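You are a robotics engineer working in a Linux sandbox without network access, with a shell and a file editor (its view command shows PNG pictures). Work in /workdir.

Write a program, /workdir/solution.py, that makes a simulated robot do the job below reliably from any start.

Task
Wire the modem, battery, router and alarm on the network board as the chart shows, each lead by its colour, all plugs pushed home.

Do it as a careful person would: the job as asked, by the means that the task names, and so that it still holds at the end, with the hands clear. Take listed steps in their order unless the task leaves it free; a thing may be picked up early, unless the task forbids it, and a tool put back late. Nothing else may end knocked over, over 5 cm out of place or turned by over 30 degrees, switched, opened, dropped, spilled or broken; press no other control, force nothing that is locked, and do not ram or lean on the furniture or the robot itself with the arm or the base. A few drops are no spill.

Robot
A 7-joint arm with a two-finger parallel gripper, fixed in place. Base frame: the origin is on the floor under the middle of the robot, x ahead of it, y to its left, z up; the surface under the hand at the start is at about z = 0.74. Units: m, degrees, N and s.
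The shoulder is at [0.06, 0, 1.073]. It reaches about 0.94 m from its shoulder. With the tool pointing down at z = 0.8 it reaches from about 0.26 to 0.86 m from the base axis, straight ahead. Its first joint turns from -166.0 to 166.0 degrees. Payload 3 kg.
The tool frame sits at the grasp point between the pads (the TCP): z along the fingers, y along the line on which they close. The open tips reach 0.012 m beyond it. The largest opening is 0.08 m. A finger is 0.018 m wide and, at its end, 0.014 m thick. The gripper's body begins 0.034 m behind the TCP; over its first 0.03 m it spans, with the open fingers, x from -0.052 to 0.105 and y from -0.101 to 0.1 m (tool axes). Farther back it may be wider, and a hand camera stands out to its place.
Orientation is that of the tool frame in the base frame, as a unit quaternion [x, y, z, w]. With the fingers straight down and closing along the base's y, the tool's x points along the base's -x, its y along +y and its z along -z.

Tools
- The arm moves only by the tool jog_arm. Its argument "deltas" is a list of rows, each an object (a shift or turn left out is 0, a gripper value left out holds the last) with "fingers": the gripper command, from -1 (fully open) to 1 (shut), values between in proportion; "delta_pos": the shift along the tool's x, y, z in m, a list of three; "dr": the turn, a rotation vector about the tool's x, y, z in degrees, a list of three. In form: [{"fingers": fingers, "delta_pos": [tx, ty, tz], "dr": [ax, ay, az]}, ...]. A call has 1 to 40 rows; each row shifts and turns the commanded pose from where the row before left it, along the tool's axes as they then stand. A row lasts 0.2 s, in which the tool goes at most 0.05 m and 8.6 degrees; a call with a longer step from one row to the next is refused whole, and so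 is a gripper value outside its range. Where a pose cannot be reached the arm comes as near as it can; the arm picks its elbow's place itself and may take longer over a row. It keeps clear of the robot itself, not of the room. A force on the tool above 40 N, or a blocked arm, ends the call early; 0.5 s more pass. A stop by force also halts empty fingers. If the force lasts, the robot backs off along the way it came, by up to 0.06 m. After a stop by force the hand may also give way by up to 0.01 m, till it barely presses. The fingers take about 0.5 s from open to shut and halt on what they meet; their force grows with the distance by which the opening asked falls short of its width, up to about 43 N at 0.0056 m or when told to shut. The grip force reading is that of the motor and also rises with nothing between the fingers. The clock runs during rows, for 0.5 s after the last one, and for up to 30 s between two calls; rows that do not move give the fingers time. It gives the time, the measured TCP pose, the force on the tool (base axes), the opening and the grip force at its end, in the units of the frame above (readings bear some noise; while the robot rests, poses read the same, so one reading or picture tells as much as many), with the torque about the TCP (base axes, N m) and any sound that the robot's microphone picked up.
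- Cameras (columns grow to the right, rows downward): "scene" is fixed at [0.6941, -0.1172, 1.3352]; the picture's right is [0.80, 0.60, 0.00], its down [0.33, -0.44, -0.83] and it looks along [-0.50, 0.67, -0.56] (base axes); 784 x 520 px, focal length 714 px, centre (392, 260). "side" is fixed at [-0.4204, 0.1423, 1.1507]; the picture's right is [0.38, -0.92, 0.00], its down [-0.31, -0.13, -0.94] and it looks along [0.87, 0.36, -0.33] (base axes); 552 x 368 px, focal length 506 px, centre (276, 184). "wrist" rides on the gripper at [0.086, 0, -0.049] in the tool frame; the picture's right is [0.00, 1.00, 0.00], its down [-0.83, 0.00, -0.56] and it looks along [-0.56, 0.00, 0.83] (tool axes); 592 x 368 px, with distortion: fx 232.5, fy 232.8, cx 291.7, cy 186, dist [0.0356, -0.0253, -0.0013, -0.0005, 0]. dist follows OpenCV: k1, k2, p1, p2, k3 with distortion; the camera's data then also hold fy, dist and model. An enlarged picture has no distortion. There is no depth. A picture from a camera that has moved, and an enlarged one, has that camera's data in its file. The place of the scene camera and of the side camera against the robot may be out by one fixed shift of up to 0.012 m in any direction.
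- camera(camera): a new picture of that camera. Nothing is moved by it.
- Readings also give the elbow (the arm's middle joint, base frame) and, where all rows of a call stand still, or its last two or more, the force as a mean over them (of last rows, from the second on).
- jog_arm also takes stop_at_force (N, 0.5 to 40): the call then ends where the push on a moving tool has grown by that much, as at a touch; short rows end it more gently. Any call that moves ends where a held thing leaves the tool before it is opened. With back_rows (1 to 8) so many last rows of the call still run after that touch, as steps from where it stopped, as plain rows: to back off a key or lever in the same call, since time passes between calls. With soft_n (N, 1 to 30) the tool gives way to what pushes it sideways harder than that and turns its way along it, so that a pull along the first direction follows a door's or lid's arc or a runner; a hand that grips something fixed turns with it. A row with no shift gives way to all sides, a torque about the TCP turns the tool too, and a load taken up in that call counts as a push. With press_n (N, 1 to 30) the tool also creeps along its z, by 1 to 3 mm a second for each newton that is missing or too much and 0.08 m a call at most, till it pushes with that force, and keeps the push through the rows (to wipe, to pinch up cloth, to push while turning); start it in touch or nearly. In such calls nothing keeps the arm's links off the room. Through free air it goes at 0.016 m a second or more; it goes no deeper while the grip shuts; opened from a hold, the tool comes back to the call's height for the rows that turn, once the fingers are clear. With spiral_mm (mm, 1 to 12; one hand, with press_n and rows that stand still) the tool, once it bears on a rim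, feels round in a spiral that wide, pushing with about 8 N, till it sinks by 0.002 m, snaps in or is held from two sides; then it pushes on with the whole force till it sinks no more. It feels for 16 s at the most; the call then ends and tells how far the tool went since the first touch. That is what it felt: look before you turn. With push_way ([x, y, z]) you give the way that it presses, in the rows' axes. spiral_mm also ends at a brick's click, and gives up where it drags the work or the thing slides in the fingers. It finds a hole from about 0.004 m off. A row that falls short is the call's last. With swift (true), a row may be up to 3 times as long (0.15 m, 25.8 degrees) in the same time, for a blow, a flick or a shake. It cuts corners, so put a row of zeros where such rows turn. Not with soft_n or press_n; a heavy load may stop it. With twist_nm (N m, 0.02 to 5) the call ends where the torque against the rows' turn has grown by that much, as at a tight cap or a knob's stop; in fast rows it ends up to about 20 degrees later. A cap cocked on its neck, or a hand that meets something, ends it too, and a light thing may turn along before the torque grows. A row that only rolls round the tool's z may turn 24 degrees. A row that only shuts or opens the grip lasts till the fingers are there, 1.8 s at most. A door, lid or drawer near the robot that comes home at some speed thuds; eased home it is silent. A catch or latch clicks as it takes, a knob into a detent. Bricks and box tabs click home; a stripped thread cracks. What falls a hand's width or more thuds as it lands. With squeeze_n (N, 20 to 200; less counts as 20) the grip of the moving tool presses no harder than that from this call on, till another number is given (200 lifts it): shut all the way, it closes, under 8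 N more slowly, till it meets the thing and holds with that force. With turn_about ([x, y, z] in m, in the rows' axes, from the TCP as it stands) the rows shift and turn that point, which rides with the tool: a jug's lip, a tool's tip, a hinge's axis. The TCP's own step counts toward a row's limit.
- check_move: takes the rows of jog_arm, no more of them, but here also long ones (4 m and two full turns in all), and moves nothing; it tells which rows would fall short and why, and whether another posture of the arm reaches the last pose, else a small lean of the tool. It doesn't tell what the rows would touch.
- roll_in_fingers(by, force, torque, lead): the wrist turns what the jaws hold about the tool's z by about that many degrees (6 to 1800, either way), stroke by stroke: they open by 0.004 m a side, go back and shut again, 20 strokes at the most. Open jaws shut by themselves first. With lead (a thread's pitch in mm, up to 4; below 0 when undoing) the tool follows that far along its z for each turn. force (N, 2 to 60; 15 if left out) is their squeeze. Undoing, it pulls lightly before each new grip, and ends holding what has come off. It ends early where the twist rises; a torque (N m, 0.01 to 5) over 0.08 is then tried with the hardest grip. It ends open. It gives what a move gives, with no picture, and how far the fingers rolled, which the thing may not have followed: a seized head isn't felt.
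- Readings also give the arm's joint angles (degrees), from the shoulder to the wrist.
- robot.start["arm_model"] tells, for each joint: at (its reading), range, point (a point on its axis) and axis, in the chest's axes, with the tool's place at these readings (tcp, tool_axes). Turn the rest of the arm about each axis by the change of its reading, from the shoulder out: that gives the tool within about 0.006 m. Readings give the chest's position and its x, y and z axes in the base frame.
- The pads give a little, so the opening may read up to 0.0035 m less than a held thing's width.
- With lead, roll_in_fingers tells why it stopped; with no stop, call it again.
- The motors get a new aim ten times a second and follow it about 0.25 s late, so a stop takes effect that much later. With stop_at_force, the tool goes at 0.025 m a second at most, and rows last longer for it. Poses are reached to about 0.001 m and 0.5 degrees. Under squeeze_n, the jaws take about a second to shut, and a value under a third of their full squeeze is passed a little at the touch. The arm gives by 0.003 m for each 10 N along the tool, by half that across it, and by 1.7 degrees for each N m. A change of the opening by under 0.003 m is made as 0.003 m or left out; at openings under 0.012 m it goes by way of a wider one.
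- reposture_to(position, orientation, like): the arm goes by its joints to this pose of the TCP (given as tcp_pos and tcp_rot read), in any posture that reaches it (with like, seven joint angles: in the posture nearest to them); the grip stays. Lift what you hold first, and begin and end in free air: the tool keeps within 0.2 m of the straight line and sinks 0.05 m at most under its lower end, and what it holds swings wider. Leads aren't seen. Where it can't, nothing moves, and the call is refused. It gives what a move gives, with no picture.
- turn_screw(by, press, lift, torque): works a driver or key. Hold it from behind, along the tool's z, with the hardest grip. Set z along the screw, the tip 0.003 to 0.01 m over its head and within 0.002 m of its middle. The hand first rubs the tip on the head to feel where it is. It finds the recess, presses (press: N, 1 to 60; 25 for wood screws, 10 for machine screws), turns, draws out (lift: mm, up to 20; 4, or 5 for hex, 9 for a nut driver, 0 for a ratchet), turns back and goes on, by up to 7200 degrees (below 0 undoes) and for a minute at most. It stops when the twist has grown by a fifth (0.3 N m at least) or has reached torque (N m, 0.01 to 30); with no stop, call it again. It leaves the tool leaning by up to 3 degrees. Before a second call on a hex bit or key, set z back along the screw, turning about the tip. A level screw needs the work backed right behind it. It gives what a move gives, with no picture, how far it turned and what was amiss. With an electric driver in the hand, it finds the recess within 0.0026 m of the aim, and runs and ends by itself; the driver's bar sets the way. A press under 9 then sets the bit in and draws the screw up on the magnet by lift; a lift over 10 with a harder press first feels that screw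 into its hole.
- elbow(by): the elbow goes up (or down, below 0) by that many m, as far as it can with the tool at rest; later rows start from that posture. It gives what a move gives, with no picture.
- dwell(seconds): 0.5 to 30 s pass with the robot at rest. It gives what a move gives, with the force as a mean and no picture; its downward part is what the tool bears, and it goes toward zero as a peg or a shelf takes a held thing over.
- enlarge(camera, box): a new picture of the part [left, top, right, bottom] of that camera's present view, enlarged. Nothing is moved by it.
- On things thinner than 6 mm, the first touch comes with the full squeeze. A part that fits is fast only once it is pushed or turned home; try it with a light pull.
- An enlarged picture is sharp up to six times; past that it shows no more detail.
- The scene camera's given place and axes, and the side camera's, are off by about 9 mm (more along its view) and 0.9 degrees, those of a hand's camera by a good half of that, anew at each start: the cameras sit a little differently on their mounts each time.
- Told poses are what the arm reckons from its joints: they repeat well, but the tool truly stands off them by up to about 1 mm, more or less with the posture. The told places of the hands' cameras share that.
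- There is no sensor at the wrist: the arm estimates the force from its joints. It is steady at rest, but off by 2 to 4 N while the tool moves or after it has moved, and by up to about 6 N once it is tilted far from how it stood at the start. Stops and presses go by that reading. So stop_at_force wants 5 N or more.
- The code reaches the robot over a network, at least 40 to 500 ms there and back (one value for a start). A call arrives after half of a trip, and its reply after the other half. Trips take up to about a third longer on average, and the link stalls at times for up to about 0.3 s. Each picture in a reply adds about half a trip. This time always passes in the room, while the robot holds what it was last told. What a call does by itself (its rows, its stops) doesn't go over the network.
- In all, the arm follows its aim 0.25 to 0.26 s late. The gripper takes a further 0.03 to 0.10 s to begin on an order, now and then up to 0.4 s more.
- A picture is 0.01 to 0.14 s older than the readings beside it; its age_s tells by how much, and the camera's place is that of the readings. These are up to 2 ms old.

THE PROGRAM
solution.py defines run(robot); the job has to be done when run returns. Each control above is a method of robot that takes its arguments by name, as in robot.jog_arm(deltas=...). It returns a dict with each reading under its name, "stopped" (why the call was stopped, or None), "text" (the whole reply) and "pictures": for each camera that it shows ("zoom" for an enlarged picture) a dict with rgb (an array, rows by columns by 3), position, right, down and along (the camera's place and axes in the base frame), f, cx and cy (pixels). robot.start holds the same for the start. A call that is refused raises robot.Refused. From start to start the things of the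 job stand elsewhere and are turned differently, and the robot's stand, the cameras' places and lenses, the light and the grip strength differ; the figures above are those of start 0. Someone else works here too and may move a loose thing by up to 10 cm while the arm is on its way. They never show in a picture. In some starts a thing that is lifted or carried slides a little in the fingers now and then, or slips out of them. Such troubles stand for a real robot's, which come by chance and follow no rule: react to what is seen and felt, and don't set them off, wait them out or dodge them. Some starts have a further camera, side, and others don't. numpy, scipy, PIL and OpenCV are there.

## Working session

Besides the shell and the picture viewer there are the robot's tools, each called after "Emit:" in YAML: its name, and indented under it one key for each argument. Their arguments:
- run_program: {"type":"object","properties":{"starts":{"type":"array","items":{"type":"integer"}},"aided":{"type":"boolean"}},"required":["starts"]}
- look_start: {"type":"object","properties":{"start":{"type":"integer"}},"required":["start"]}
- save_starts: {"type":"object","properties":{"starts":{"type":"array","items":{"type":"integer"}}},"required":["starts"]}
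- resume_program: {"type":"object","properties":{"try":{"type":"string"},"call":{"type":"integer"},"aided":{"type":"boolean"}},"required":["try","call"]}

Start 0 reads:
time_s: 0.0
tcp_pos: [0.4071, 0.3844, 1.0319]
tcp_rot: [0.0, 1.0, 0.0, 0.0]
force: [0.0, 0.0, 0.0]
wrist_torque: [0.0, 0.0, 0.0]
finger_gap: 0.08
finger_force: 0.1
joint angles: [47.2, -2.6, 0.7, 127.7, 0.0, 54.9, 47.9]
elbow: [0.1059, 0.051, 1.3919]
chest position: [-0.0001, -0.0, 1.073]
chest axes: [[1.0, -0.0004, 0.0], [0.0004, 1.0, 0.0], [0.0, 0.0, 1.0]]
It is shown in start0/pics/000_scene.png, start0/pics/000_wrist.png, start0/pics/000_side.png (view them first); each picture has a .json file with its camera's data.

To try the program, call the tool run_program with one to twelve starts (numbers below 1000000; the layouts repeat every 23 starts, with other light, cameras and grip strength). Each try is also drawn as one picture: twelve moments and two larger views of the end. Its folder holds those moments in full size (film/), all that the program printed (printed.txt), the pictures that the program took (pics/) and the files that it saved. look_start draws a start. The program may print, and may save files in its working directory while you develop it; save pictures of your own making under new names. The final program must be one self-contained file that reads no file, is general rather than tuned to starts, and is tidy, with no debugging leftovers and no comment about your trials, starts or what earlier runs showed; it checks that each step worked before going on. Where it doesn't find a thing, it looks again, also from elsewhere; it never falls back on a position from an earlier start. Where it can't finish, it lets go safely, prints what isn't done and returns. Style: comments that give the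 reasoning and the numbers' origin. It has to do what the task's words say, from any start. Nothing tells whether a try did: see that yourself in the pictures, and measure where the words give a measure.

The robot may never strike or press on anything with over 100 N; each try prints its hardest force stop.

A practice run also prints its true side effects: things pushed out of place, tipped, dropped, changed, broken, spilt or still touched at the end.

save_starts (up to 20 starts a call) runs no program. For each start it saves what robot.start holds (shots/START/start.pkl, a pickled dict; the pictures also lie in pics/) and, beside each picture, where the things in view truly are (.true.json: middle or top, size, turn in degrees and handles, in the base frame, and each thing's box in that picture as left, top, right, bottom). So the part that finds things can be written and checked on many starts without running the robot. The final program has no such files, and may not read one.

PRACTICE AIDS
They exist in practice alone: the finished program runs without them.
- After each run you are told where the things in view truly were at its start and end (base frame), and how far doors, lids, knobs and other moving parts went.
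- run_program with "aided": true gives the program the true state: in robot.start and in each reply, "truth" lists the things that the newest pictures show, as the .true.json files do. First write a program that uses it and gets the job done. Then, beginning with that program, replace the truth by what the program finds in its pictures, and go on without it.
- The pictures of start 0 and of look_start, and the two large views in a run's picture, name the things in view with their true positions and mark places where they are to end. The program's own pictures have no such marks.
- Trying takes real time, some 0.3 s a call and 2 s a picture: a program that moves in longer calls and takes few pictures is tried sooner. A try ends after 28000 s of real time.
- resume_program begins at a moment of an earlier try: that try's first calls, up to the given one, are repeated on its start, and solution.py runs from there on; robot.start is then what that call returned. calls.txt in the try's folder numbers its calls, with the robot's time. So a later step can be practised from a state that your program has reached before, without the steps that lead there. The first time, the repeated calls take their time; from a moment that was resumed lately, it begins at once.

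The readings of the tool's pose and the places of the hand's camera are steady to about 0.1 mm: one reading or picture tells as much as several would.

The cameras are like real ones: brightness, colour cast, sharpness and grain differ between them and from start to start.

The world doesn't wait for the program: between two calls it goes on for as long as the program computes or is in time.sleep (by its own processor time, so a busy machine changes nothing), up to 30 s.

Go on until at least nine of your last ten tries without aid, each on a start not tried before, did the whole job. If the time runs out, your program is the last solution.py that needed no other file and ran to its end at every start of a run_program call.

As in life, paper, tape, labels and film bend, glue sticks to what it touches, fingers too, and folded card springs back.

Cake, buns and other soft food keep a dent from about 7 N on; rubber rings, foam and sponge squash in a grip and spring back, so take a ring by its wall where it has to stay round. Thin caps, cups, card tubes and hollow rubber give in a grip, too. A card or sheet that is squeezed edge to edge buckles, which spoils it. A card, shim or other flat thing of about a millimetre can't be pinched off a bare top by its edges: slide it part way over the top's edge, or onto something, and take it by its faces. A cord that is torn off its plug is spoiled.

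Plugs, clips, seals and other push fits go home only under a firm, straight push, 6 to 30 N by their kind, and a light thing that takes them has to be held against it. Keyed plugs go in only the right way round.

```bash
cd /workdir; ls -laR . | head -50; cat start0/pics/*.json; nproc; free -g; python3 -c "import cv2, scipy, numpy; print(cv2.__version__, scipy.__version__, numpy.__version__)"
```

```text
.:
total 16
drwxr-xr-x  4 agent agent 4096 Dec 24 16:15 .
drwxr-xr-x 22 root  root  4096 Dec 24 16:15 ..
drwxr-xr-x  2 agent agent 4096 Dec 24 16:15 pics
drwxr-xr-x  3 agent agent 4096 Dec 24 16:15 start0

./pics:
total 8
drwxr-xr-x 2 agent agent 4096 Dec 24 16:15 .
drwxr-xr-x 4 agent agent 4096 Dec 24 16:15 ..

./start0:
total 12
drwxr-xr-x 3 agent agent 4096 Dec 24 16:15 .
drwxr-xr-x 4 agent agent 4096 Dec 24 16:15 ..
drwxr-xr-x 2 agent agent 4096 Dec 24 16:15 pics

./start0/pics:
total 1196
drwxr-xr-x 2 agent agent   4096 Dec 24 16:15 .
drwxr-xr-x 3 agent agent   4096 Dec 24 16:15 ..
-rw-r--r-- 1 agent agent    198 Jan  1  1970 000_scene.json
-rw-r--r-- 1 agent agent 588433 Jan  1  1970 000_scene.png
-rw-r--r-- 1 agent agent    198 Jan  1  1970 000_side.json
-rw-r--r-- 1 agent agent 319891 Jan  1  1970 000_side.png
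-rw-r--r-- 1 agent agent    272 Jan  1  1970 000_wrist.json
-rw-r--r-- 1 agent agent 288227 Jan  1  1970 000_wrist.png
{"position": [0.6941, -0.1172, 1.3352], "right": [0.8007, 0.5991, 0.0], "down": [0.3329, -0.4449, -0.8314], "along": [-0.4981, 0.6657, -0.5556], "f": 714.3, "cx": 392.0, "cy": 260.0, "age_s": 0.113}{"position": [-0.4204, 0.1423, 1.1507], "right": [0.3846, -0.9231, 0.0], "down": [-0.307, -0.1279, -0.9431], "along": [0.8705, 0.3627, -0.3326], "f": 505.5, "cx": 276.0, "cy": 184.0, "age_s": 0.085}{"position": [0.3224, 0.3845, 1.0816], "right": [0.0002, 1.0, -0.0004], "down": [0.8274, 0.0, 0.5616], "along": [0.5616, -0.0005, -0.8274], "f": 232.5, "cx": 291.7, "cy": 186.0, "fy": 232.8, "dist": [0.0356, -0.0253, -0.0013, -0.0005, 0], "model": "radial", "age_s": 0.03}2
               total        used        free      shared  buff/cache   available
Mem:               3           0           3           0           0           3
Swap:              0           0           0
4.12.0 1.16.1 2.3.5
```

View /workdir/start0/pics/000_scene.png

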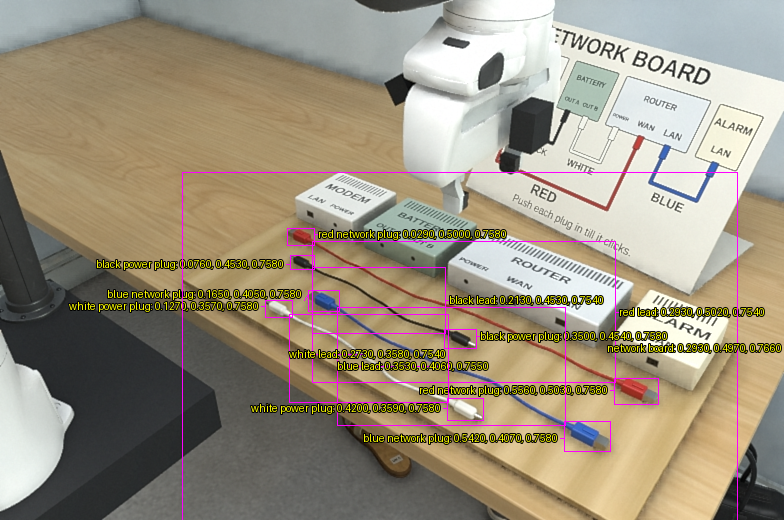

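View /workdir/start0/pics/000_wrist.png

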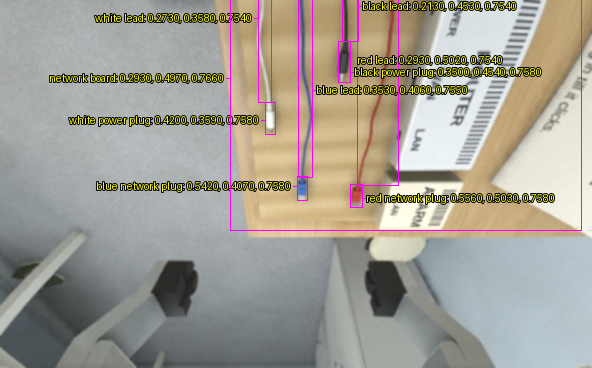

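View /workdir/start0/pics/000_side.png

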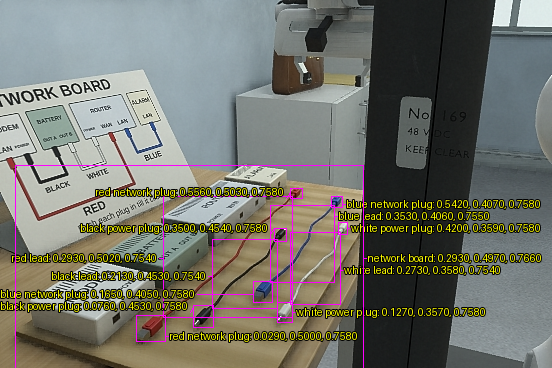

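Emit:
save_starts:
  starts: [0,1,2,3,4,5,6,7,8,9,10,11]

```text
shots/0: start.pkl, pics/000_scene.true.json, pics/000_wrist.true.json, pics/000_side.true.json
shots/1: start.pkl, pics/000_scene.true.json, pics/000_wrist.true.json, pics/000_side.true.json
shots/2: start.pkl, pics/000_scene.true.json, pics/000_wrist.true.json, pics/000_side.true.json
shots/3: start.pkl, pics/000_scene.true.json, pics/000_wrist.true.json, pics/000_side.true.json
shots/4: start.pkl, pics/000_scene.true.json, pics/000_wrist.true.json, pics/000_side.true.json
shots/5: start.pkl, pics/000_scene.true.json, pics/000_wrist.true.json, pics/000_side.true.json
shots/6: start.pkl, pics/000_scene.true.json, pics/000_wrist.true.json, pics/000_side.true.json
shots/7: start.pkl, pics/000_scene.true.json, pics/000_wrist.true.json, pics/000_side.true.json
shots/8: start.pkl, pics/000_scene.true.json, pics/000_wrist.true.json, pics/000_side.true.json
shots/9: start.pkl, pics/000_scene.true.json, pics/000_wrist.true.json, pics/000_side.true.json
shots/10: start.pkl, pics/000_scene.true.json, pics/000_wrist.true.json, pics/000_side.true.json
shots/11: start.pkl, pics/000_scene.true.json, pics/000_wrist.true.json, pics/000_side.true.json
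```

```bash
cd /workdir; ls -R shots/0; cat shots/0/pics/000_scene.true.json; python3 -c "
import pickle
s=pickle.load(open('shots/0/start.pkl','rb'))
for k,v in s.items():
    if k=='pictures':
        for c,p in v.items(): print(c,{a:(b if a!='rgb' else b.shape) for a,b in p.items()})
    else: print(k,':',v)
"
```

```text
shots/0:
pics
start.pkl

shots/0/pics:
000_scene.json
000_scene.png
000_scene.true.json
000_side.json
000_side.png
000_side.true.json
000_wrist.json
000_wrist.png
000_wrist.true.json
{"time_s": 0.0, "things": [{"name": "red lead", "centre": [0.293, 0.502, 0.754], "corners": [[0.052, 0.501, 0.758], [0.534, 0.503, 0.758], [0.534, 0.503, 0.758], [0.052, 0.501, 0.758]], "top_z": 0.758, "box": [312, 241, 615, 382]}, {"name": "red network plug", "centre": [0.029, 0.5, 0.758], "size": [0.015, 0.013, 0.049], "yaw": 90.0, "tilt": 90, "foot_top_z": [0.752, 0.765], "box": [287, 228, 314, 245]}, {"name": "red network plug", "centre": [0.556, 0.503, 0.758], "size": [0.015, 0.013, 0.049], "yaw": -90.0, "tilt": 90, "foot_top_z": [0.752, 0.765], "box": [614, 378, 658, 404]}, {"name": "black lead", "centre": [0.213, 0.453, 0.754], "corners": [[0.329, 0.454, 0.758], [0.329, 0.454, 0.758], [0.097, 0.453, 0.758], [0.097, 0.453, 0.758]], "top_z": 0.758, "box": [312, 267, 445, 333]}, {"name": "black power plug", "centre": [0.076, 0.453, 0.758], "size": [0.012, 0.012, 0.046], "yaw": 90.0, "tilt": 90, "foot_top_z": [0.752, 0.764], "box": [290, 255, 314, 269]}, {"name": "black power plug", "centre": [0.35, 0.454, 0.758], "size": [0.012, 0.012, 0.046], "yaw": -90.0, "tilt": 90, "foot_top_z": [0.752, 0.764], "box": [444, 329, 476, 348]}, {"name": "blue lead", "centre": [0.353, 0.406, 0.755], "corners": [[0.187, 0.405, 0.758], [0.519, 0.407, 0.758], [0.519, 0.407, 0.758], [0.187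, 0.405, 0.758]], "top_z": 0.758, "box": [337, 307, 565, 425]}, {"name": "blue network plug", "centre": [0.165, 0.405, 0.758], "size": [0.015, 0.013, 0.049], "yaw": 90.0, "tilt": 90, "foot_top_z": [0.752, 0.765], "box": [308, 290, 339, 311]}, {"name": "blue network plug", "centre": [0.542, 0.407, 0.758], "size": [0.015, 0.013, 0.049], "yaw": -90.0, "tilt": 90, "foot_top_z": [0.752, 0.765], "box": [564, 421, 610, 451]}, {"name": "white lead", "centre": [0.273, 0.358, 0.754], "corners": [[0.399, 0.358, 0.758], [0.399, 0.358, 0.758], [0.147, 0.357, 0.758], [0.147, 0.357, 0.758]], "top_z": 0.758, "box": [289, 314, 448, 402]}, {"name": "white power plug", "centre": [0.127, 0.357, 0.758], "size": [0.012, 0.012, 0.046], "yaw": 90.0, "tilt": 90, "foot_top_z": [0.752, 0.764], "box": [265, 300, 292, 317]}, {"name": "white power plug", "centre": [0.42, 0.359, 0.758], "size": [0.012, 0.012, 0.046], "yaw": -90.0, "tilt": 90, "foot_top_z": [0.752, 0.764], "box": [447, 398, 483, 420]}, {"name": "network board", "centre": [0.293, 0.497, 0.766], "size": [0.66, 0.34, 0.052], "yaw": 0.0, "tilt": 0, "foot_top_z": [0.74, 0.792], "box": [182, 172, 737, 520]}]}stopped : None
text : time_s: 0.0
tcp_pos: [0.4071, 0.3844, 1.0319]
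tcp_rot: [0.0, 1.0, 0.0, 0.0]
force: [0.0, 0.0, 0.0]
wrist_torque: [0.0, 0.0, 0.0]
finger_gap: 0.08
finger_force: 0.1
joint angles: [47.2, -2.6, 0.7, 127.7, 0.0, 54.9, 47.9]
elbow: [0.1059, 0.051, 1.3919]
chest position: [-0.0001, -0.0, 1.073]
chest axes: [[1.0, -0.0004, 0.0], [0.0004, 1.0, 0.0], [0.0, 0.0, 1.0]]
time_s : 0.0
tcp_pos : [0.4071, 0.3844, 1.0319]
tcp_rot : [0.0, 1.0, 0.0, 0.0]
force : [0.0, 0.0, 0.0]
wrist_torque : [0.0, 0.0, 0.0]
finger_gap : 0.08
finger_force : 0.1
joint angles : [47.2, -2.6, 0.7, 127.7, 0.0, 54.9, 47.9]
elbow : [0.1059, 0.051, 1.3919]
chest position : [-0.0001, -0.0, 1.073]
chest axes : [[1.0, -0.0004, 0.0], [0.0004, 1.0, 0.0], [0.0, 0.0, 1.0]]
scene {'position': array([ 0.6941, -0.1172,  1.3352]), 'right': array([0.8007, 0.5991, 0.    ]), 'down': array([ 0.3329, -0.4449, -0.8314]), 'along': array([-0.4981,  0.6657, -0.5556]), 'f': 714.3, 'cx': 392.0, 'cy': 260.0, 'age_s': 0.113, 'rgb': (520, 784, 3)}
wrist {'position': array([0.3224, 0.3845, 1.0816]), 'right': array([ 2.e-04,  1.e+00, -4.e-04]), 'down': array([0.8274, 0.    , 0.5616]), 'along': array([ 5.616e-01, -5.000e-04, -8.274e-01]), 'f': 232.5, 'cx': 291.7, 'cy': 186.0, 'fy': 232.8, 'dist': array([ 0.0356, -0.0253, -0.0013, -0.0005,  0.    ]), 'model': 'radial', 'age_s': 0.03, 'rgb': (368, 592, 3)}
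side {'position': array([-0.4204,  0.1423,  1.1507]), 'right': array([ 0.3846, -0.9231,  0.    ]), 'down': array([-0.307 , -0.1279, -0.9431]), 'along': array([ 0.8705,  0.3627, -0.3326]), 'f': 505.5, 'cx': 276.0, 'cy': 184.0, 'age_s': 0.085, 'rgb': (368, 552, 3)}
arm_model : {'at': [47.19, -2.57, 0.74, 127.69, 0.05, 54.89, 47.9], 'range': [[-164.0, 164.0], [-99.0, 99.0], [-164.0, 164.0], [6.0, 174.0], [-164.0, 164.0], [-33.0, 179.0], [-209.0, 119.0]], 'point': [[0.06, 0.0, 0.0], [0.06, 0.0, 0.0], [0.0504, -0.0104, 0.3157], [0.1056, 0.0508, 0.3194], [0.3479, 0.3191, 0.166], [0.3479, 0.3191, 0.166], [0.4069, 0.3844, 0.0589]], 'axis': [[0.0, 0.0, 1.0], [-0.7336, 0.6795, 0.0], [-0.0305, -0.0329, 0.999], [-0.7423, 0.6701, -0.0006], [0.5483, 0.607, -0.5753], [-0.742, 0.6704, 0.0001], [-0.0002, 0.0, -1.0]], 'slides': [False, False, False, False, False, False, False], 'tcp': [0.4069, 0.3844, -0.0411], 'tool_axes': [[-1.0, -0.0001, 0.0002], [-0.0001, 1.0, 0.0], [-0.0002, 0.0, -1.0]]}
```

```bash
cd /workdir; mkdir -p view; python3 -c "
import pickle, numpy as np, cv2
for g in range(3):
    ims=[]
    for i in range(4*g,4*g+4):
        s=pickle.load(open(f'shots/{i}/start.pkl','rb'))
        im=s['pictures']['scene']['rgb'][...,::-1].copy()
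        print(i,im.shape,s['tcp_pos'],s['tcp_rot'],s['pictures']['scene']['position'],list(s['pictures']))
        im=cv2.resize(im,(784,520))
        cv2.putText(im,str(i),(10,30),0,1,(0,0,255),2)
        ims.append(im)
    cv2.imwrite(f'view/scenes{g}.png',np.vstack([np.hstack(ims[:2]),np.hstack(ims[2:])]))
"
```

```text
0 (520, 784, 3) [0.4071, 0.3844, 1.0319] [0.0, 1.0, 0.0, 0.0] [ 0.6941 -0.1172  1.3352] ['scene', 'wrist', 'side']
1 (520, 784, 3) [0.3427, 0.4426, 1.0434] [0.0, 1.0, 0.0, 0.0] [0.8832 0.3402 1.5028] ['scene', 'wrist', 'side']
2 (520, 784, 3) [0.3964, 0.2802, 0.9953] [0.001, 1.0, 0.0, 0.0] [-0.388   0.1872  1.0466] ['scene', 'wrist', 'side']
3 (520, 784, 3) [0.4862, 0.1831, 1.0354] [0.0, 1.0, 0.0, 0.0] [ 0.8226 -0.0876  1.1256] ['scene', 'wrist', 'side']
4 (520, 784, 3) [0.145, 0.4737, 1.0197] [0.001, 1.0, 0.001, 0.0] [0.9129 0.1663 1.5231] ['scene', 'wrist', 'side']
5 (520, 784, 3) [0.373, 0.3096, 1.0008] [0.001, 1.0, -0.001, -0.001] [0.8396 0.1097 1.4093] ['scene', 'wrist', 'side']
6 (520, 784, 3) [-0.0161, 0.3761, 1.0894] [0.0, 1.0, 0.0, 0.0] [0.6428 0.1307 1.604 ] ['scene', 'wrist', 'side']
7 (520, 784, 3) [0.5112, 0.2218, 1.042] [0.0, 1.0, 0.0, 0.0] [0.9581 0.186  1.4871] ['scene', 'wrist', 'side']
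8 (520, 784, 3) [0.1339, 0.4849, 1.0636] [0.0, 1.0, 0.0, 0.0] [1.0836 0.3785 1.4213] ['scene', 'wrist', 'side']
9 (520, 784, 3) [0.4852, 0.1628, 1.0346] [-0.002, 1.0, -0.001, 0.0] [-0.3406  0.285   1.0479] ['scene', 'wrist', 'side']
10 (520, 784, 3) [0.3333, 0.4498, 1.0542] [-0.001, 1.0, 0.0, 0.0] [-0.2125  0.3708  1.5779] ['scene', 'wrist', 'side']
11 (520, 784, 3) [-0.0964, 0.4753, 1.0778] [0.0, 1.0, 0.0, 0.0] [ 0.6671 -0.0959  1.3378] ['scene', 'wrist', 'side']
```

View /workdir/view/scenes0.png

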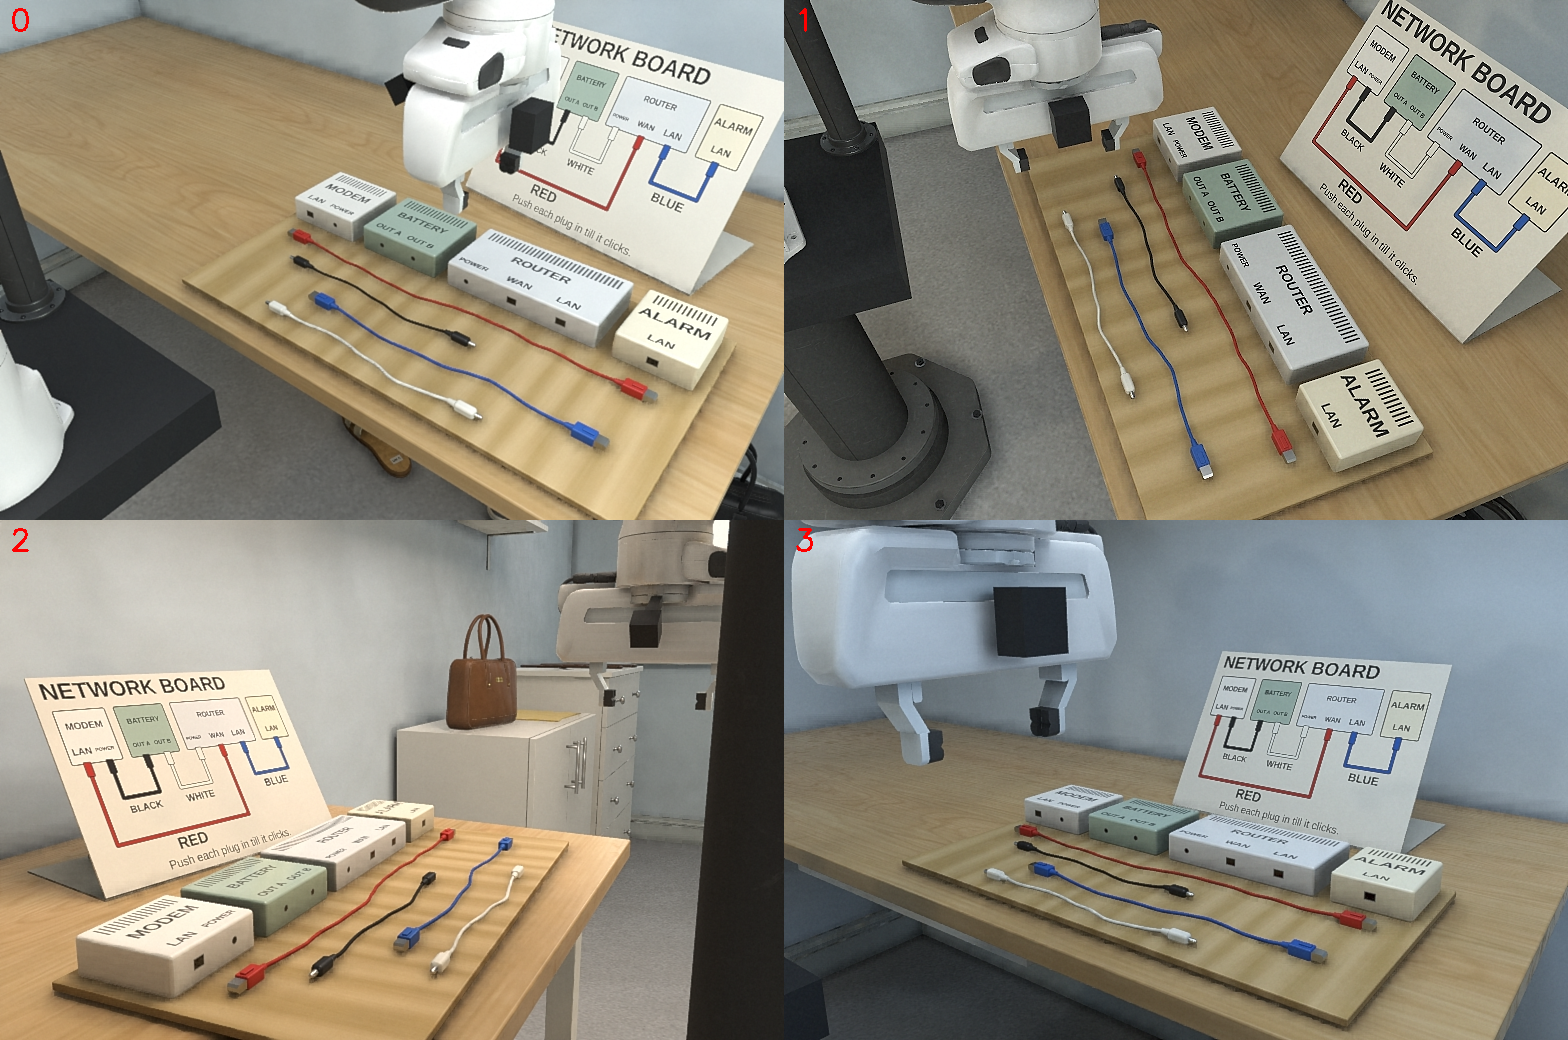

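View /workdir/view/scenes1.png

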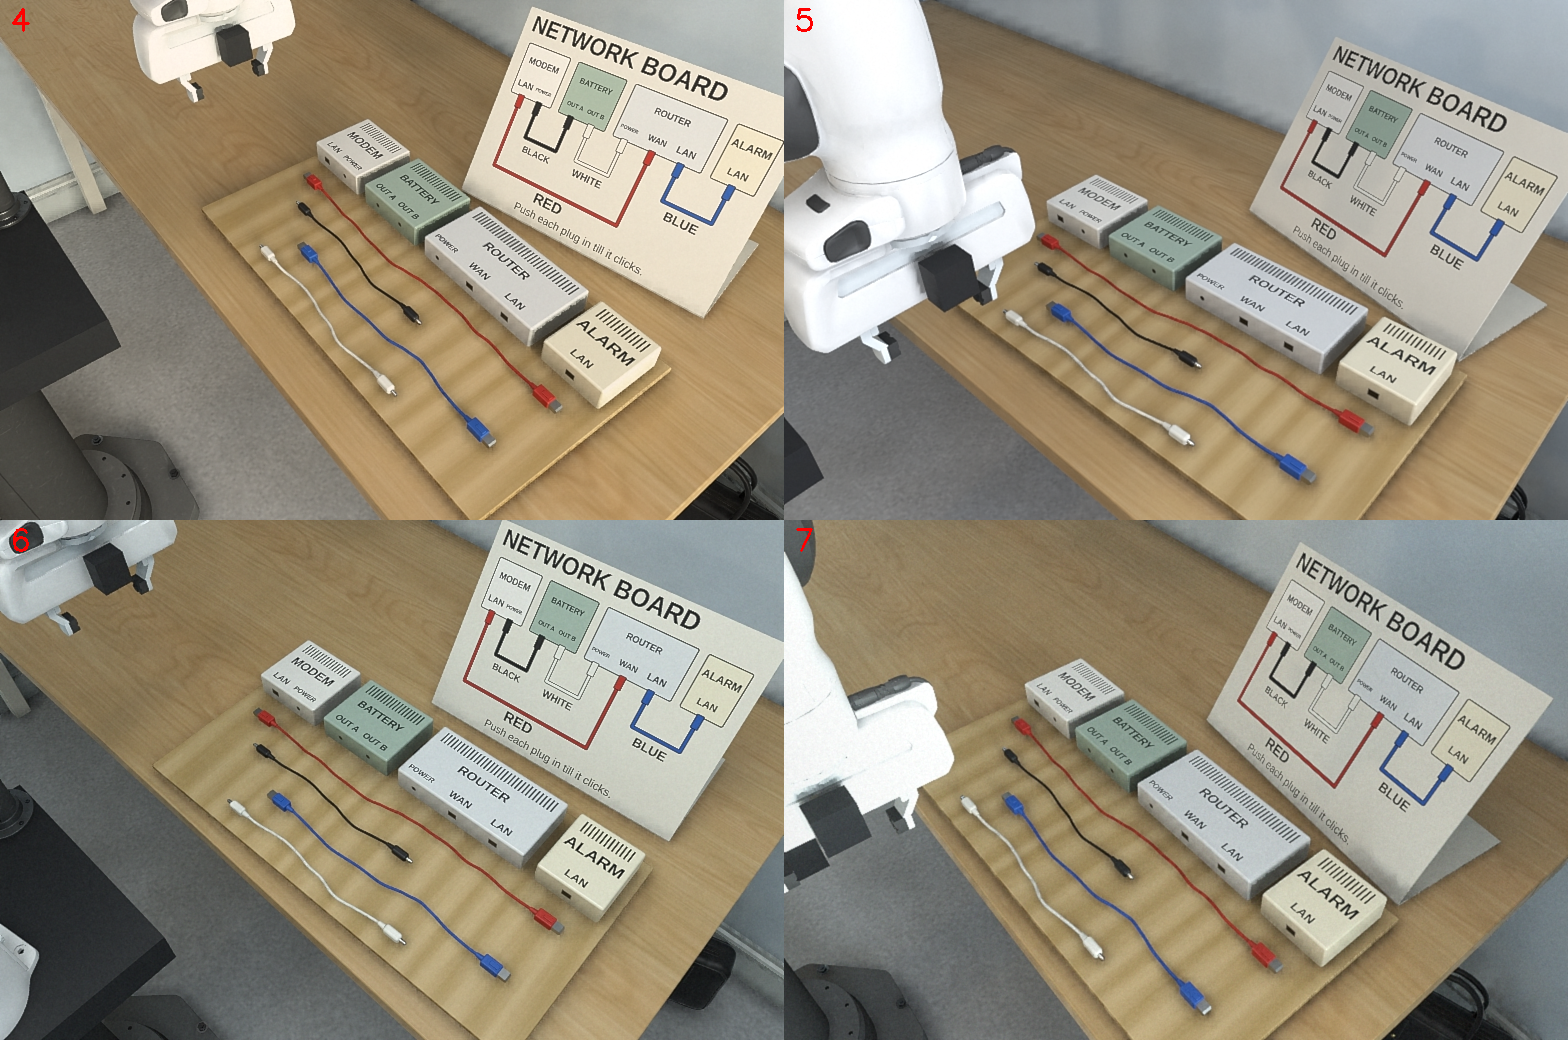

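View /workdir/view/scenes2.png

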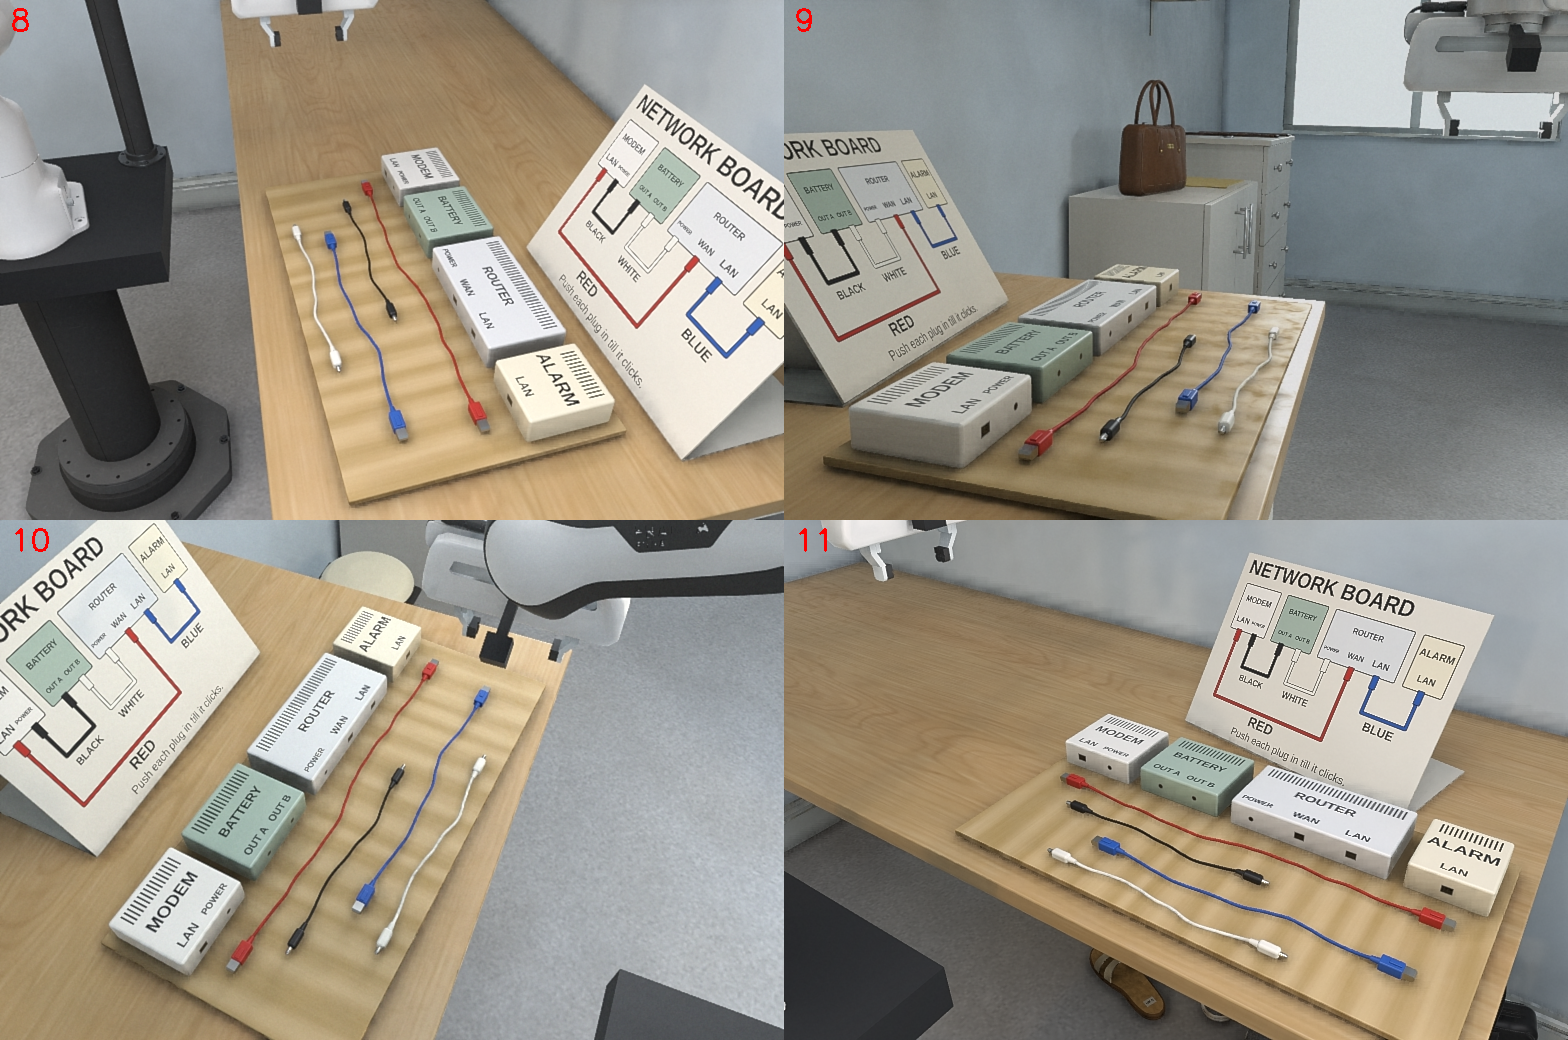

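```bash
cd /workdir; python3 -c "
import json, numpy as np, pickle
for i in range(12):
    T={}
    for c in ['scene','side','wrist']:
        d=json.load(open(f'shots/{i}/pics/000_{c}.true.json'))
        for t in d['things']:
            T[(t['name'],tuple(t['centre']))]=t
    b=[t for t in T.values() if t['name']=='network board'][0]
    a=np.radians(b['yaw']);R=np.array([[np.cos(a),np.sin(a)],[-np.sin(a),np.cos(a)]])
    s=pickle.load(open(f'shots/{i}/start.pkl','rb'))
    print(i,b['centre'],b['yaw'],b['size'],b['foot_top_z'],s['chest position'],s['arm_model']['point'][0], s['joint angles'])
    print('   ',[ (t['name'].split()[0],tuple(np.round(R@(np.array(t['centre'][:2])-b['centre'][:2]),3).tolist()),t['yaw']) for t in T.values() if 'plug' in t['name']])
    print('   ',set(t['name'] for t in T.values() if 'plug' not in t['name'] and 'lead' not in t['name']))
"
```

```text
0 [0.293, 0.497, 0.766] 0.0 [0.66, 0.34, 0.052] [0.74, 0.792] [-0.0001, -0.0, 1.073] [0.06, 0.0, 0.0] [47.2, -2.6, 0.7, 127.7, 0.0, 54.9, 47.9]
    [('red', (-0.264, 0.003), 90.0), ('red', (0.263, 0.006), -90.0), ('black', (-0.217, -0.044), 90.0), ('black', (0.057, -0.043), -90.0), ('blue', (-0.128, -0.092), 90.0), ('blue', (0.249, -0.09), -90.0), ('white', (-0.166, -0.14), 90.0), ('white', (0.127, -0.138), -90.0)]
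    {'network board'}
1 [0.335, 0.599, 0.766] -1.0 [0.66, 0.34, 0.052] [0.74, 0.792] [0.0002, -0.0001, 1.073] [0.06, 0.0, 0.0] [57.4, -2.1, 0.1, 125.4, 0.0, 56.8, 57.4]
    [('red', (-0.264, 0.004), 89.0), ('red', (0.263, 0.007), -91.0), ('black', (-0.217, -0.044), 89.0), ('black', (0.057, -0.042), -91.0), ('blue', (-0.128, -0.091), 89.0), ('blue', (0.249, -0.09), -91.0), ('white', (-0.167, -0.139), 89.0), ('white', (0.126, -0.138), -91.0)]
    {'network board'}
2 [0.346, 0.575, 0.766] 3.0 [0.66, 0.34, 0.052] [0.74, 0.792] [0.0, -0.0001, 1.0729] [0.06, 0.0, 0.0] [39.0, -12.9, 0.8, 145.2, 0.3, 47.7, 39.7]
    [('red', (-0.263, 0.003), 93.0), ('red', (0.264, 0.006), -87.0), ('black', (-0.217, -0.045), 93.0), ('black', (0.057, -0.043), -87.0), ('blue', (-0.128, -0.092), 93.0), ('blue', (0.249, -0.09), -87.0), ('white', (-0.166, -0.141), 93.0), ('white', (0.128, -0.139), -87.0)]
    {'network board'}Traceback (most recent call last):
  File "<string>", line 9, in <module>
    b=[t for t in T.values() if t['name']=='network board'][0]
      ~~~~~~~~~~~~~~~~~~~~~~~~~~~~~~~~~~~~~~~~~~~~~~~~~~~~~^^^
IndexError: list index out of range
```

```bash
cd /workdir; python3 -c "
import pickle, numpy as np, cv2
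for c in ['wrist','side']:
    ims=[]
    for i in range(12):
        s=pickle.load(open(f'shots/{i}/start.pkl','rb'))
        p=s['pictures'][c]
        im=p['rgb'][...,::-1].copy()
        print(i,im.shape,p['f'],p['cx'],p['cy'],p.get('dist'),p['position']-s['tcp_pos'],p['along'])
        im=cv2.resize(im,(528,330))
        cv2.putText(im,str(i),(10,30),0,1,(0,0,255),2)
        ims.append(im)
    cv2.imwrite(f'view/{c}s.png',np.vstack([np.hstack(ims[k:k+3]) for k in range(0,12,3)]))
"
```

```text
0 (368, 592, 3) 232.5 291.7 186.0 [ 0.0356 -0.0253 -0.0013 -0.0005  0.    ] [-8.47e-02  1.00e-04  4.97e-02] [ 5.616e-01 -5.000e-04 -8.274e-01]
1 (368, 592, 3) 232.5 291.7 186.0 [ 0.0356 -0.0253 -0.0013 -0.0005  0.    ] [-0.0855  0.0014  0.0494] [ 0.562   0.0016 -0.8271]
2 (368, 592, 3) 232.5 291.7 186.0 [ 0.0356 -0.0253 -0.0013 -0.0005  0.    ] [-0.0872 -0.001   0.0499] [ 5.631e-01  7.000e-04 -8.264e-01]
3 (368, 592, 3) 232.5 291.7 186.0 [ 0.0356 -0.0253 -0.0013 -0.0005  0.    ] [-0.0864 -0.0019  0.0499] [ 0.5629 -0.0024 -0.8266]
4 (368, 592, 3) 232.5 291.7 186.0 [ 0.0356 -0.0253 -0.0013 -0.0005  0.    ] [-0.0849 -0.0011  0.0501] [ 5.613e-01  3.000e-04 -8.276e-01]
5 (368, 592, 3) 232.5 291.7 186.0 [ 0.0356 -0.0253 -0.0013 -0.0005  0.    ] [-0.0858 -0.001   0.0499] [ 0.5613 -0.0027 -0.8276]
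6 (368, 592, 3) 232.5 291.7 186.0 [ 0.0356 -0.0253 -0.0013 -0.0005  0.    ] [-0.0851  0.001   0.0499] [ 5.615e-01  2.000e-04 -8.275e-01]
7 (368, 592, 3) 232.5 291.7 186.0 [ 0.0356 -0.0253 -0.0013 -0.0005  0.    ] [-0.0848 -0.0008  0.0498] [ 5.620e-01 -5.000e-04 -8.271e-01]
8 (368, 592, 3) 232.5 291.7 186.0 [ 0.0356 -0.0253 -0.0013 -0.0005  0.    ] [-0.0869  0.0015  0.0496] [ 0.5629  0.001  -0.8266]
9 (368, 592, 3) 232.5 291.7 186.0 [ 0.0356 -0.0253 -0.0013 -0.0005  0.    ] [-0.0872  0.0007  0.0495] [ 5.636e-01  5.000e-04 -8.261e-01]
10 (368, 592, 3) 232.5 291.7 186.0 [ 0.0356 -0.0253 -0.0013 -0.0005  0.    ] [-0.0877  0.0002  0.0499] [ 0.5633  0.0012 -0.8262]
11 (368, 592, 3) 232.5 291.7 186.0 [ 0.0356 -0.0253 -0.0013 -0.0005  0.    ] [-0.0859  0.0016  0.0498] [ 5.617e-01 -8.000e-04 -8.273e-01]
0 (368, 552, 3) 505.5 276.0 184.0 None [-0.8275 -0.2421  0.1188] [ 0.8705  0.3627 -0.3326]
1 (368, 552, 3) 505.5 276.0 184.0 None [ 1.1856 -0.6963  0.5129] [-0.7417  0.5197 -0.424 ]
2 (368, 552, 3) 505.5 276.0 184.0 None [ 0.528  -0.3186  0.0514] [-0.7202  0.668  -0.1873]
3 (368, 552, 3) 500.7 276.0 184.0 None [-0.9723  0.1025  0.0896] [ 0.911   0.2973 -0.2859]
4 (368, 552, 3) 505.5 276.0 184.0 None [-0.3932 -0.55    0.0575] [ 0.6526  0.7282 -0.2093]
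5 (368, 552, 3) 505.5 276.0 184.0 None [-0.6962 -0.1075  0.2411] [ 0.8156  0.3873 -0.4299]
6 (368, 552, 3) 487.4 276.0 184.0 None [ 1.0507 -0.0889  0.1084] [-0.8884  0.2607 -0.3779]
7 (368, 552, 3) 505.5 276.0 184.0 None [-0.8805  0.1074  0.045 ] [ 0.9545  0.158  -0.2529]
8 (368, 552, 3) 505.5 276.0 184.0 None [-0.6266 -0.2061  0.0572] [ 0.9382  0.1984 -0.2835]
9 (368, 552, 3) 505.5 276.0 184.0 None [ 0.6424 -0.0787  0.0134] [-0.8498  0.4875 -0.2004]
10 (368, 552, 3) 497.9 276.0 184.0 None [ 0.6623 -0.1485  0.1563] [-0.8659  0.2915 -0.4066]
11 (368, 552, 3) 505.5 276.0 184.0 None [-0.3654 -0.2951  0.1045] [ 0.8346  0.4295 -0.3449]
```

```bash
cd /workdir; python3 -c "
import json, numpy as np, pickle
for i in range(12):
    T={}
    for c in ['scene','side','wrist']:
        d=json.load(open(f'shots/{i}/pics/000_{c}.true.json'))
        for t in d['things']:
            T[(t['name'],tuple(t['centre']))]=t
    b=[t for t in T.values() if t['name']=='network board']
    if not b: print(i,[(t['name'],t['centre'],t.get('yaw')) for t in T.values()]); continue
    b=b[0]
    a=np.radians(b['yaw']);R=np.array([[np.cos(a),np.sin(a)],[-np.sin(a),np.cos(a)]])
    s=pickle.load(open(f'shots/{i}/start.pkl','rb'))
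    print(i,b['centre'],b['yaw'],b['size'],b['foot_top_z'], s['joint angles'])
    print('   ',[ (t['name'].split()[0],tuple(np.round(R@(np.array(t['centre'][:2])-b['centre'][:2]),3).tolist()),t['yaw']) for t in T.values() if 'plug' in t['name']])
    print('   ',set(t['name'] for t in T.values() if 'plug' not in t['name'] and 'lead' not in t['name']))
"
```

```text
0 [0.293, 0.497, 0.766] 0.0 [0.66, 0.34, 0.052] [0.74, 0.792] [47.2, -2.6, 0.7, 127.7, 0.0, 54.9, 47.9]
    [('red', (-0.264, 0.003), 90.0), ('red', (0.263, 0.006), -90.0), ('black', (-0.217, -0.044), 90.0), ('black', (0.057, -0.043), -90.0), ('blue', (-0.128, -0.092), 90.0), ('blue', (0.249, -0.09), -90.0), ('white', (-0.166, -0.14), 90.0), ('white', (0.127, -0.138), -90.0)]
    {'network board'}
1 [0.335, 0.599, 0.766] -1.0 [0.66, 0.34, 0.052] [0.74, 0.792] [57.4, -2.1, 0.1, 125.4, 0.0, 56.8, 57.4]
    [('red', (-0.264, 0.004), 89.0), ('red', (0.263, 0.007), -91.0), ('black', (-0.217, -0.044), 89.0), ('black', (0.057, -0.042), -91.0), ('blue', (-0.128, -0.091), 89.0), ('blue', (0.249, -0.09), -91.0), ('white', (-0.167, -0.139), 89.0), ('white', (0.126, -0.138), -91.0)]
    {'network board'}
2 [0.346, 0.575, 0.766] 3.0 [0.66, 0.34, 0.052] [0.74, 0.792] [39.0, -12.9, 0.8, 145.2, 0.3, 47.7, 39.7]
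    [('red', (-0.263, 0.003), 93.0), ('red', (0.264, 0.006), -87.0), ('black', (-0.217, -0.045), 93.0), ('black', (0.057, -0.043), -87.0), ('blue', (-0.128, -0.092), 93.0), ('blue', (0.249, -0.09), -87.0), ('white', (-0.166, -0.141), 93.0), ('white', (0.128, -0.139), -87.0)]
    {'network board'}
3 [('red lead', [0.293, 0.615, 0.754], None), ('red network plug', [0.03, 0.616, 0.758], 90.0), ('red network plug', [0.557, 0.614, 0.758], -90.0), ('black lead', [0.213, 0.567, 0.754], None), ('black power plug', [0.076, 0.568, 0.758], 90.0), ('black power plug', [0.35, 0.566, 0.758], -90.0), ('blue lead', [0.353, 0.519, 0.755], None), ('blue network plug', [0.164, 0.519, 0.758], 90.0), ('blue network plug', [0.541, 0.518, 0.758], -90.0), ('white lead', [0.273, 0.471, 0.754], None), ('white power plug', [0.126, 0.471, 0.758], 90.0), ('white power plug', [0.419, 0.47, 0.758], -90.0)]
4 [0.377, 0.589, 0.766] -1.0 [0.66, 0.34, 0.052] [0.74, 0.792] [79.7, -7.7, 0.2, 135.6, 0.0, 52.0, 79.9]
    [('red', (-0.264, 0.004), 89.0), ('red', (0.263, 0.006), -91.0), ('black', (-0.217, -0.044), 89.0), ('black', (0.057, -0.043), -91.0), ('blue', (-0.128, -0.091), 89.0), ('blue', (0.249, -0.09), -91.0), ('white', (-0.167, -0.139), 89.0), ('white', (0.126, -0.139), -91.0)]
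    {'network board'}
5 [('red lead', [0.349, 0.642, 0.754], None), ('red network plug', [0.085, 0.639, 0.758], 91.0), ('red network plug', [0.612, 0.644, 0.758], -89.0), ('black lead', [0.269, 0.593, 0.754], None), ('black power plug', [0.132, 0.591, 0.758], 91.0), ('black power plug', [0.406, 0.594, 0.758], -89.0), ('blue lead', [0.41, 0.546, 0.755], None), ('blue network plug', [0.221, 0.544, 0.758], 91.0), ('blue network plug', [0.598, 0.548, 0.758], -89.0), ('white lead', [0.33, 0.497, 0.754], None), ('white power plug', [0.183, 0.496, 0.758], 91.0), ('white power plug', [0.477, 0.499, 0.758], -89.0)]
6 [('red lead', [0.249, 0.555, 0.754], None), ('red network plug', [-0.014, 0.546, 0.758], 92.0), ('red network plug', [0.512, 0.563, 0.758], -88.0), ('black lead', [0.171, 0.504, 0.754], None), ('black power plug', [0.034, 0.5, 0.758], 92.0), ('black power plug', [0.307, 0.508, 0.758], -88.0), ('blue lead', [0.312, 0.461, 0.755], None), ('blue network plug', [0.124, 0.455, 0.758], 92.0), ('blue network plug', [0.5, 0.467, 0.758], -88.0), ('white lead', [0.234, 0.41, 0.754], None), ('white power plug', [0.087, 0.405, 0.758], 92.0), ('white power plug', [0.38, 0.415, 0.758], -88.0)]
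7 [('red lead', [0.425, 0.547, 0.754], None), ('red network plug', [0.162, 0.544, 0.758], 91.0), ('red network plug', [0.689, 0.55, 0.758], -89.0), ('black lead', [0.346, 0.498, 0.754], None), ('black power plug', [0.209, 0.497, 0.758], 91.0), ('black power plug', [0.483, 0.5, 0.758], -89.0), ('blue lead', [0.486, 0.452, 0.755], None), ('blue network plug', [0.298, 0.45, 0.758], 91.0), ('blue network plug', [0.675, 0.454, 0.758], -89.0), ('white lead', [0.407, 0.403, 0.754], None), ('white power plug', [0.26, 0.401, 0.758], 91.0), ('white power plug', [0.554, 0.404, 0.758], -89.0)]
8 [0.343, 0.583, 0.766] 3.0 [0.66, 0.34, 0.052] [0.74, 0.792] [77.6, -9.2, 3.6, 130.3, 0.7, 58.8, 80.8]
    [('red', (-0.263, 0.004), 93.0), ('red', (0.264, 0.005), -87.0), ('black', (-0.217, -0.044), 93.0), ('black', (0.057, -0.043), -87.0), ('blue', (-0.128, -0.091), 93.0), ('blue', (0.249, -0.09), -87.0), ('white', (-0.167, -0.139), 93.0), ('white', (0.127, -0.139), -87.0)]
    {'network board'}
9 [('red lead', [0.435, 0.543, 0.754], None), ('red network plug', [0.172, 0.546, 0.758], 89.0), ('red network plug', [0.699, 0.54, 0.758], -91.0), ('black lead', [0.355, 0.496, 0.754], None), ('black power plug', [0.218, 0.497, 0.758], 89.0), ('black power plug', [0.492, 0.494, 0.758], -91.0), ('blue lead', [0.494, 0.446, 0.755], None), ('blue network plug', [0.306, 0.448, 0.758], 89.0), ('blue network plug', [0.683, 0.444, 0.758], -91.0), ('white lead', [0.414, 0.399, 0.754], None), ('white power plug', [0.267, 0.401, 0.758], 89.0), ('white power plug', [0.561, 0.397, 0.758], -91.0)]
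10 [0.263, 0.618, 0.766] -5.0 [0.66, 0.34, 0.052] [0.74, 0.792] [58.5, -2.6, 0.2, 124.2, 0.0, 58.4, 58.6]
    [('red', (-0.264, 0.006), 85.0), ('red', (0.264, 0.003), -95.0), ('black', (-0.217, -0.042), 85.0), ('black', (0.057, -0.043), -95.0), ('blue', (-0.129, -0.091), 85.0), ('blue', (0.248, -0.093), -95.0), ('white', (-0.168, -0.138), 85.0), ('white', (0.126, -0.14), -95.0)]
    {'network board'}
11 [('red lead', [0.325, 0.561, 0.754], None), ('red network plug', [0.062, 0.561, 0.758], 90.0), ('red network plug', [0.589, 0.561, 0.758], -90.0), ('black lead', [0.245, 0.513, 0.754], None), ('black power plug', [0.109, 0.513, 0.758], 90.0), ('black power plug', [0.382, 0.513, 0.758], -90.0), ('blue lead', [0.385, 0.465, 0.755], None), ('blue network plug', [0.197, 0.465, 0.758], 90.0), ('blue network plug', [0.574, 0.465, 0.758], -90.0), ('white lead', [0.305, 0.417, 0.754], None), ('white power plug', [0.159, 0.417, 0.758], 90.0), ('white power plug', [0.452, 0.417, 0.758], -90.0)]
```

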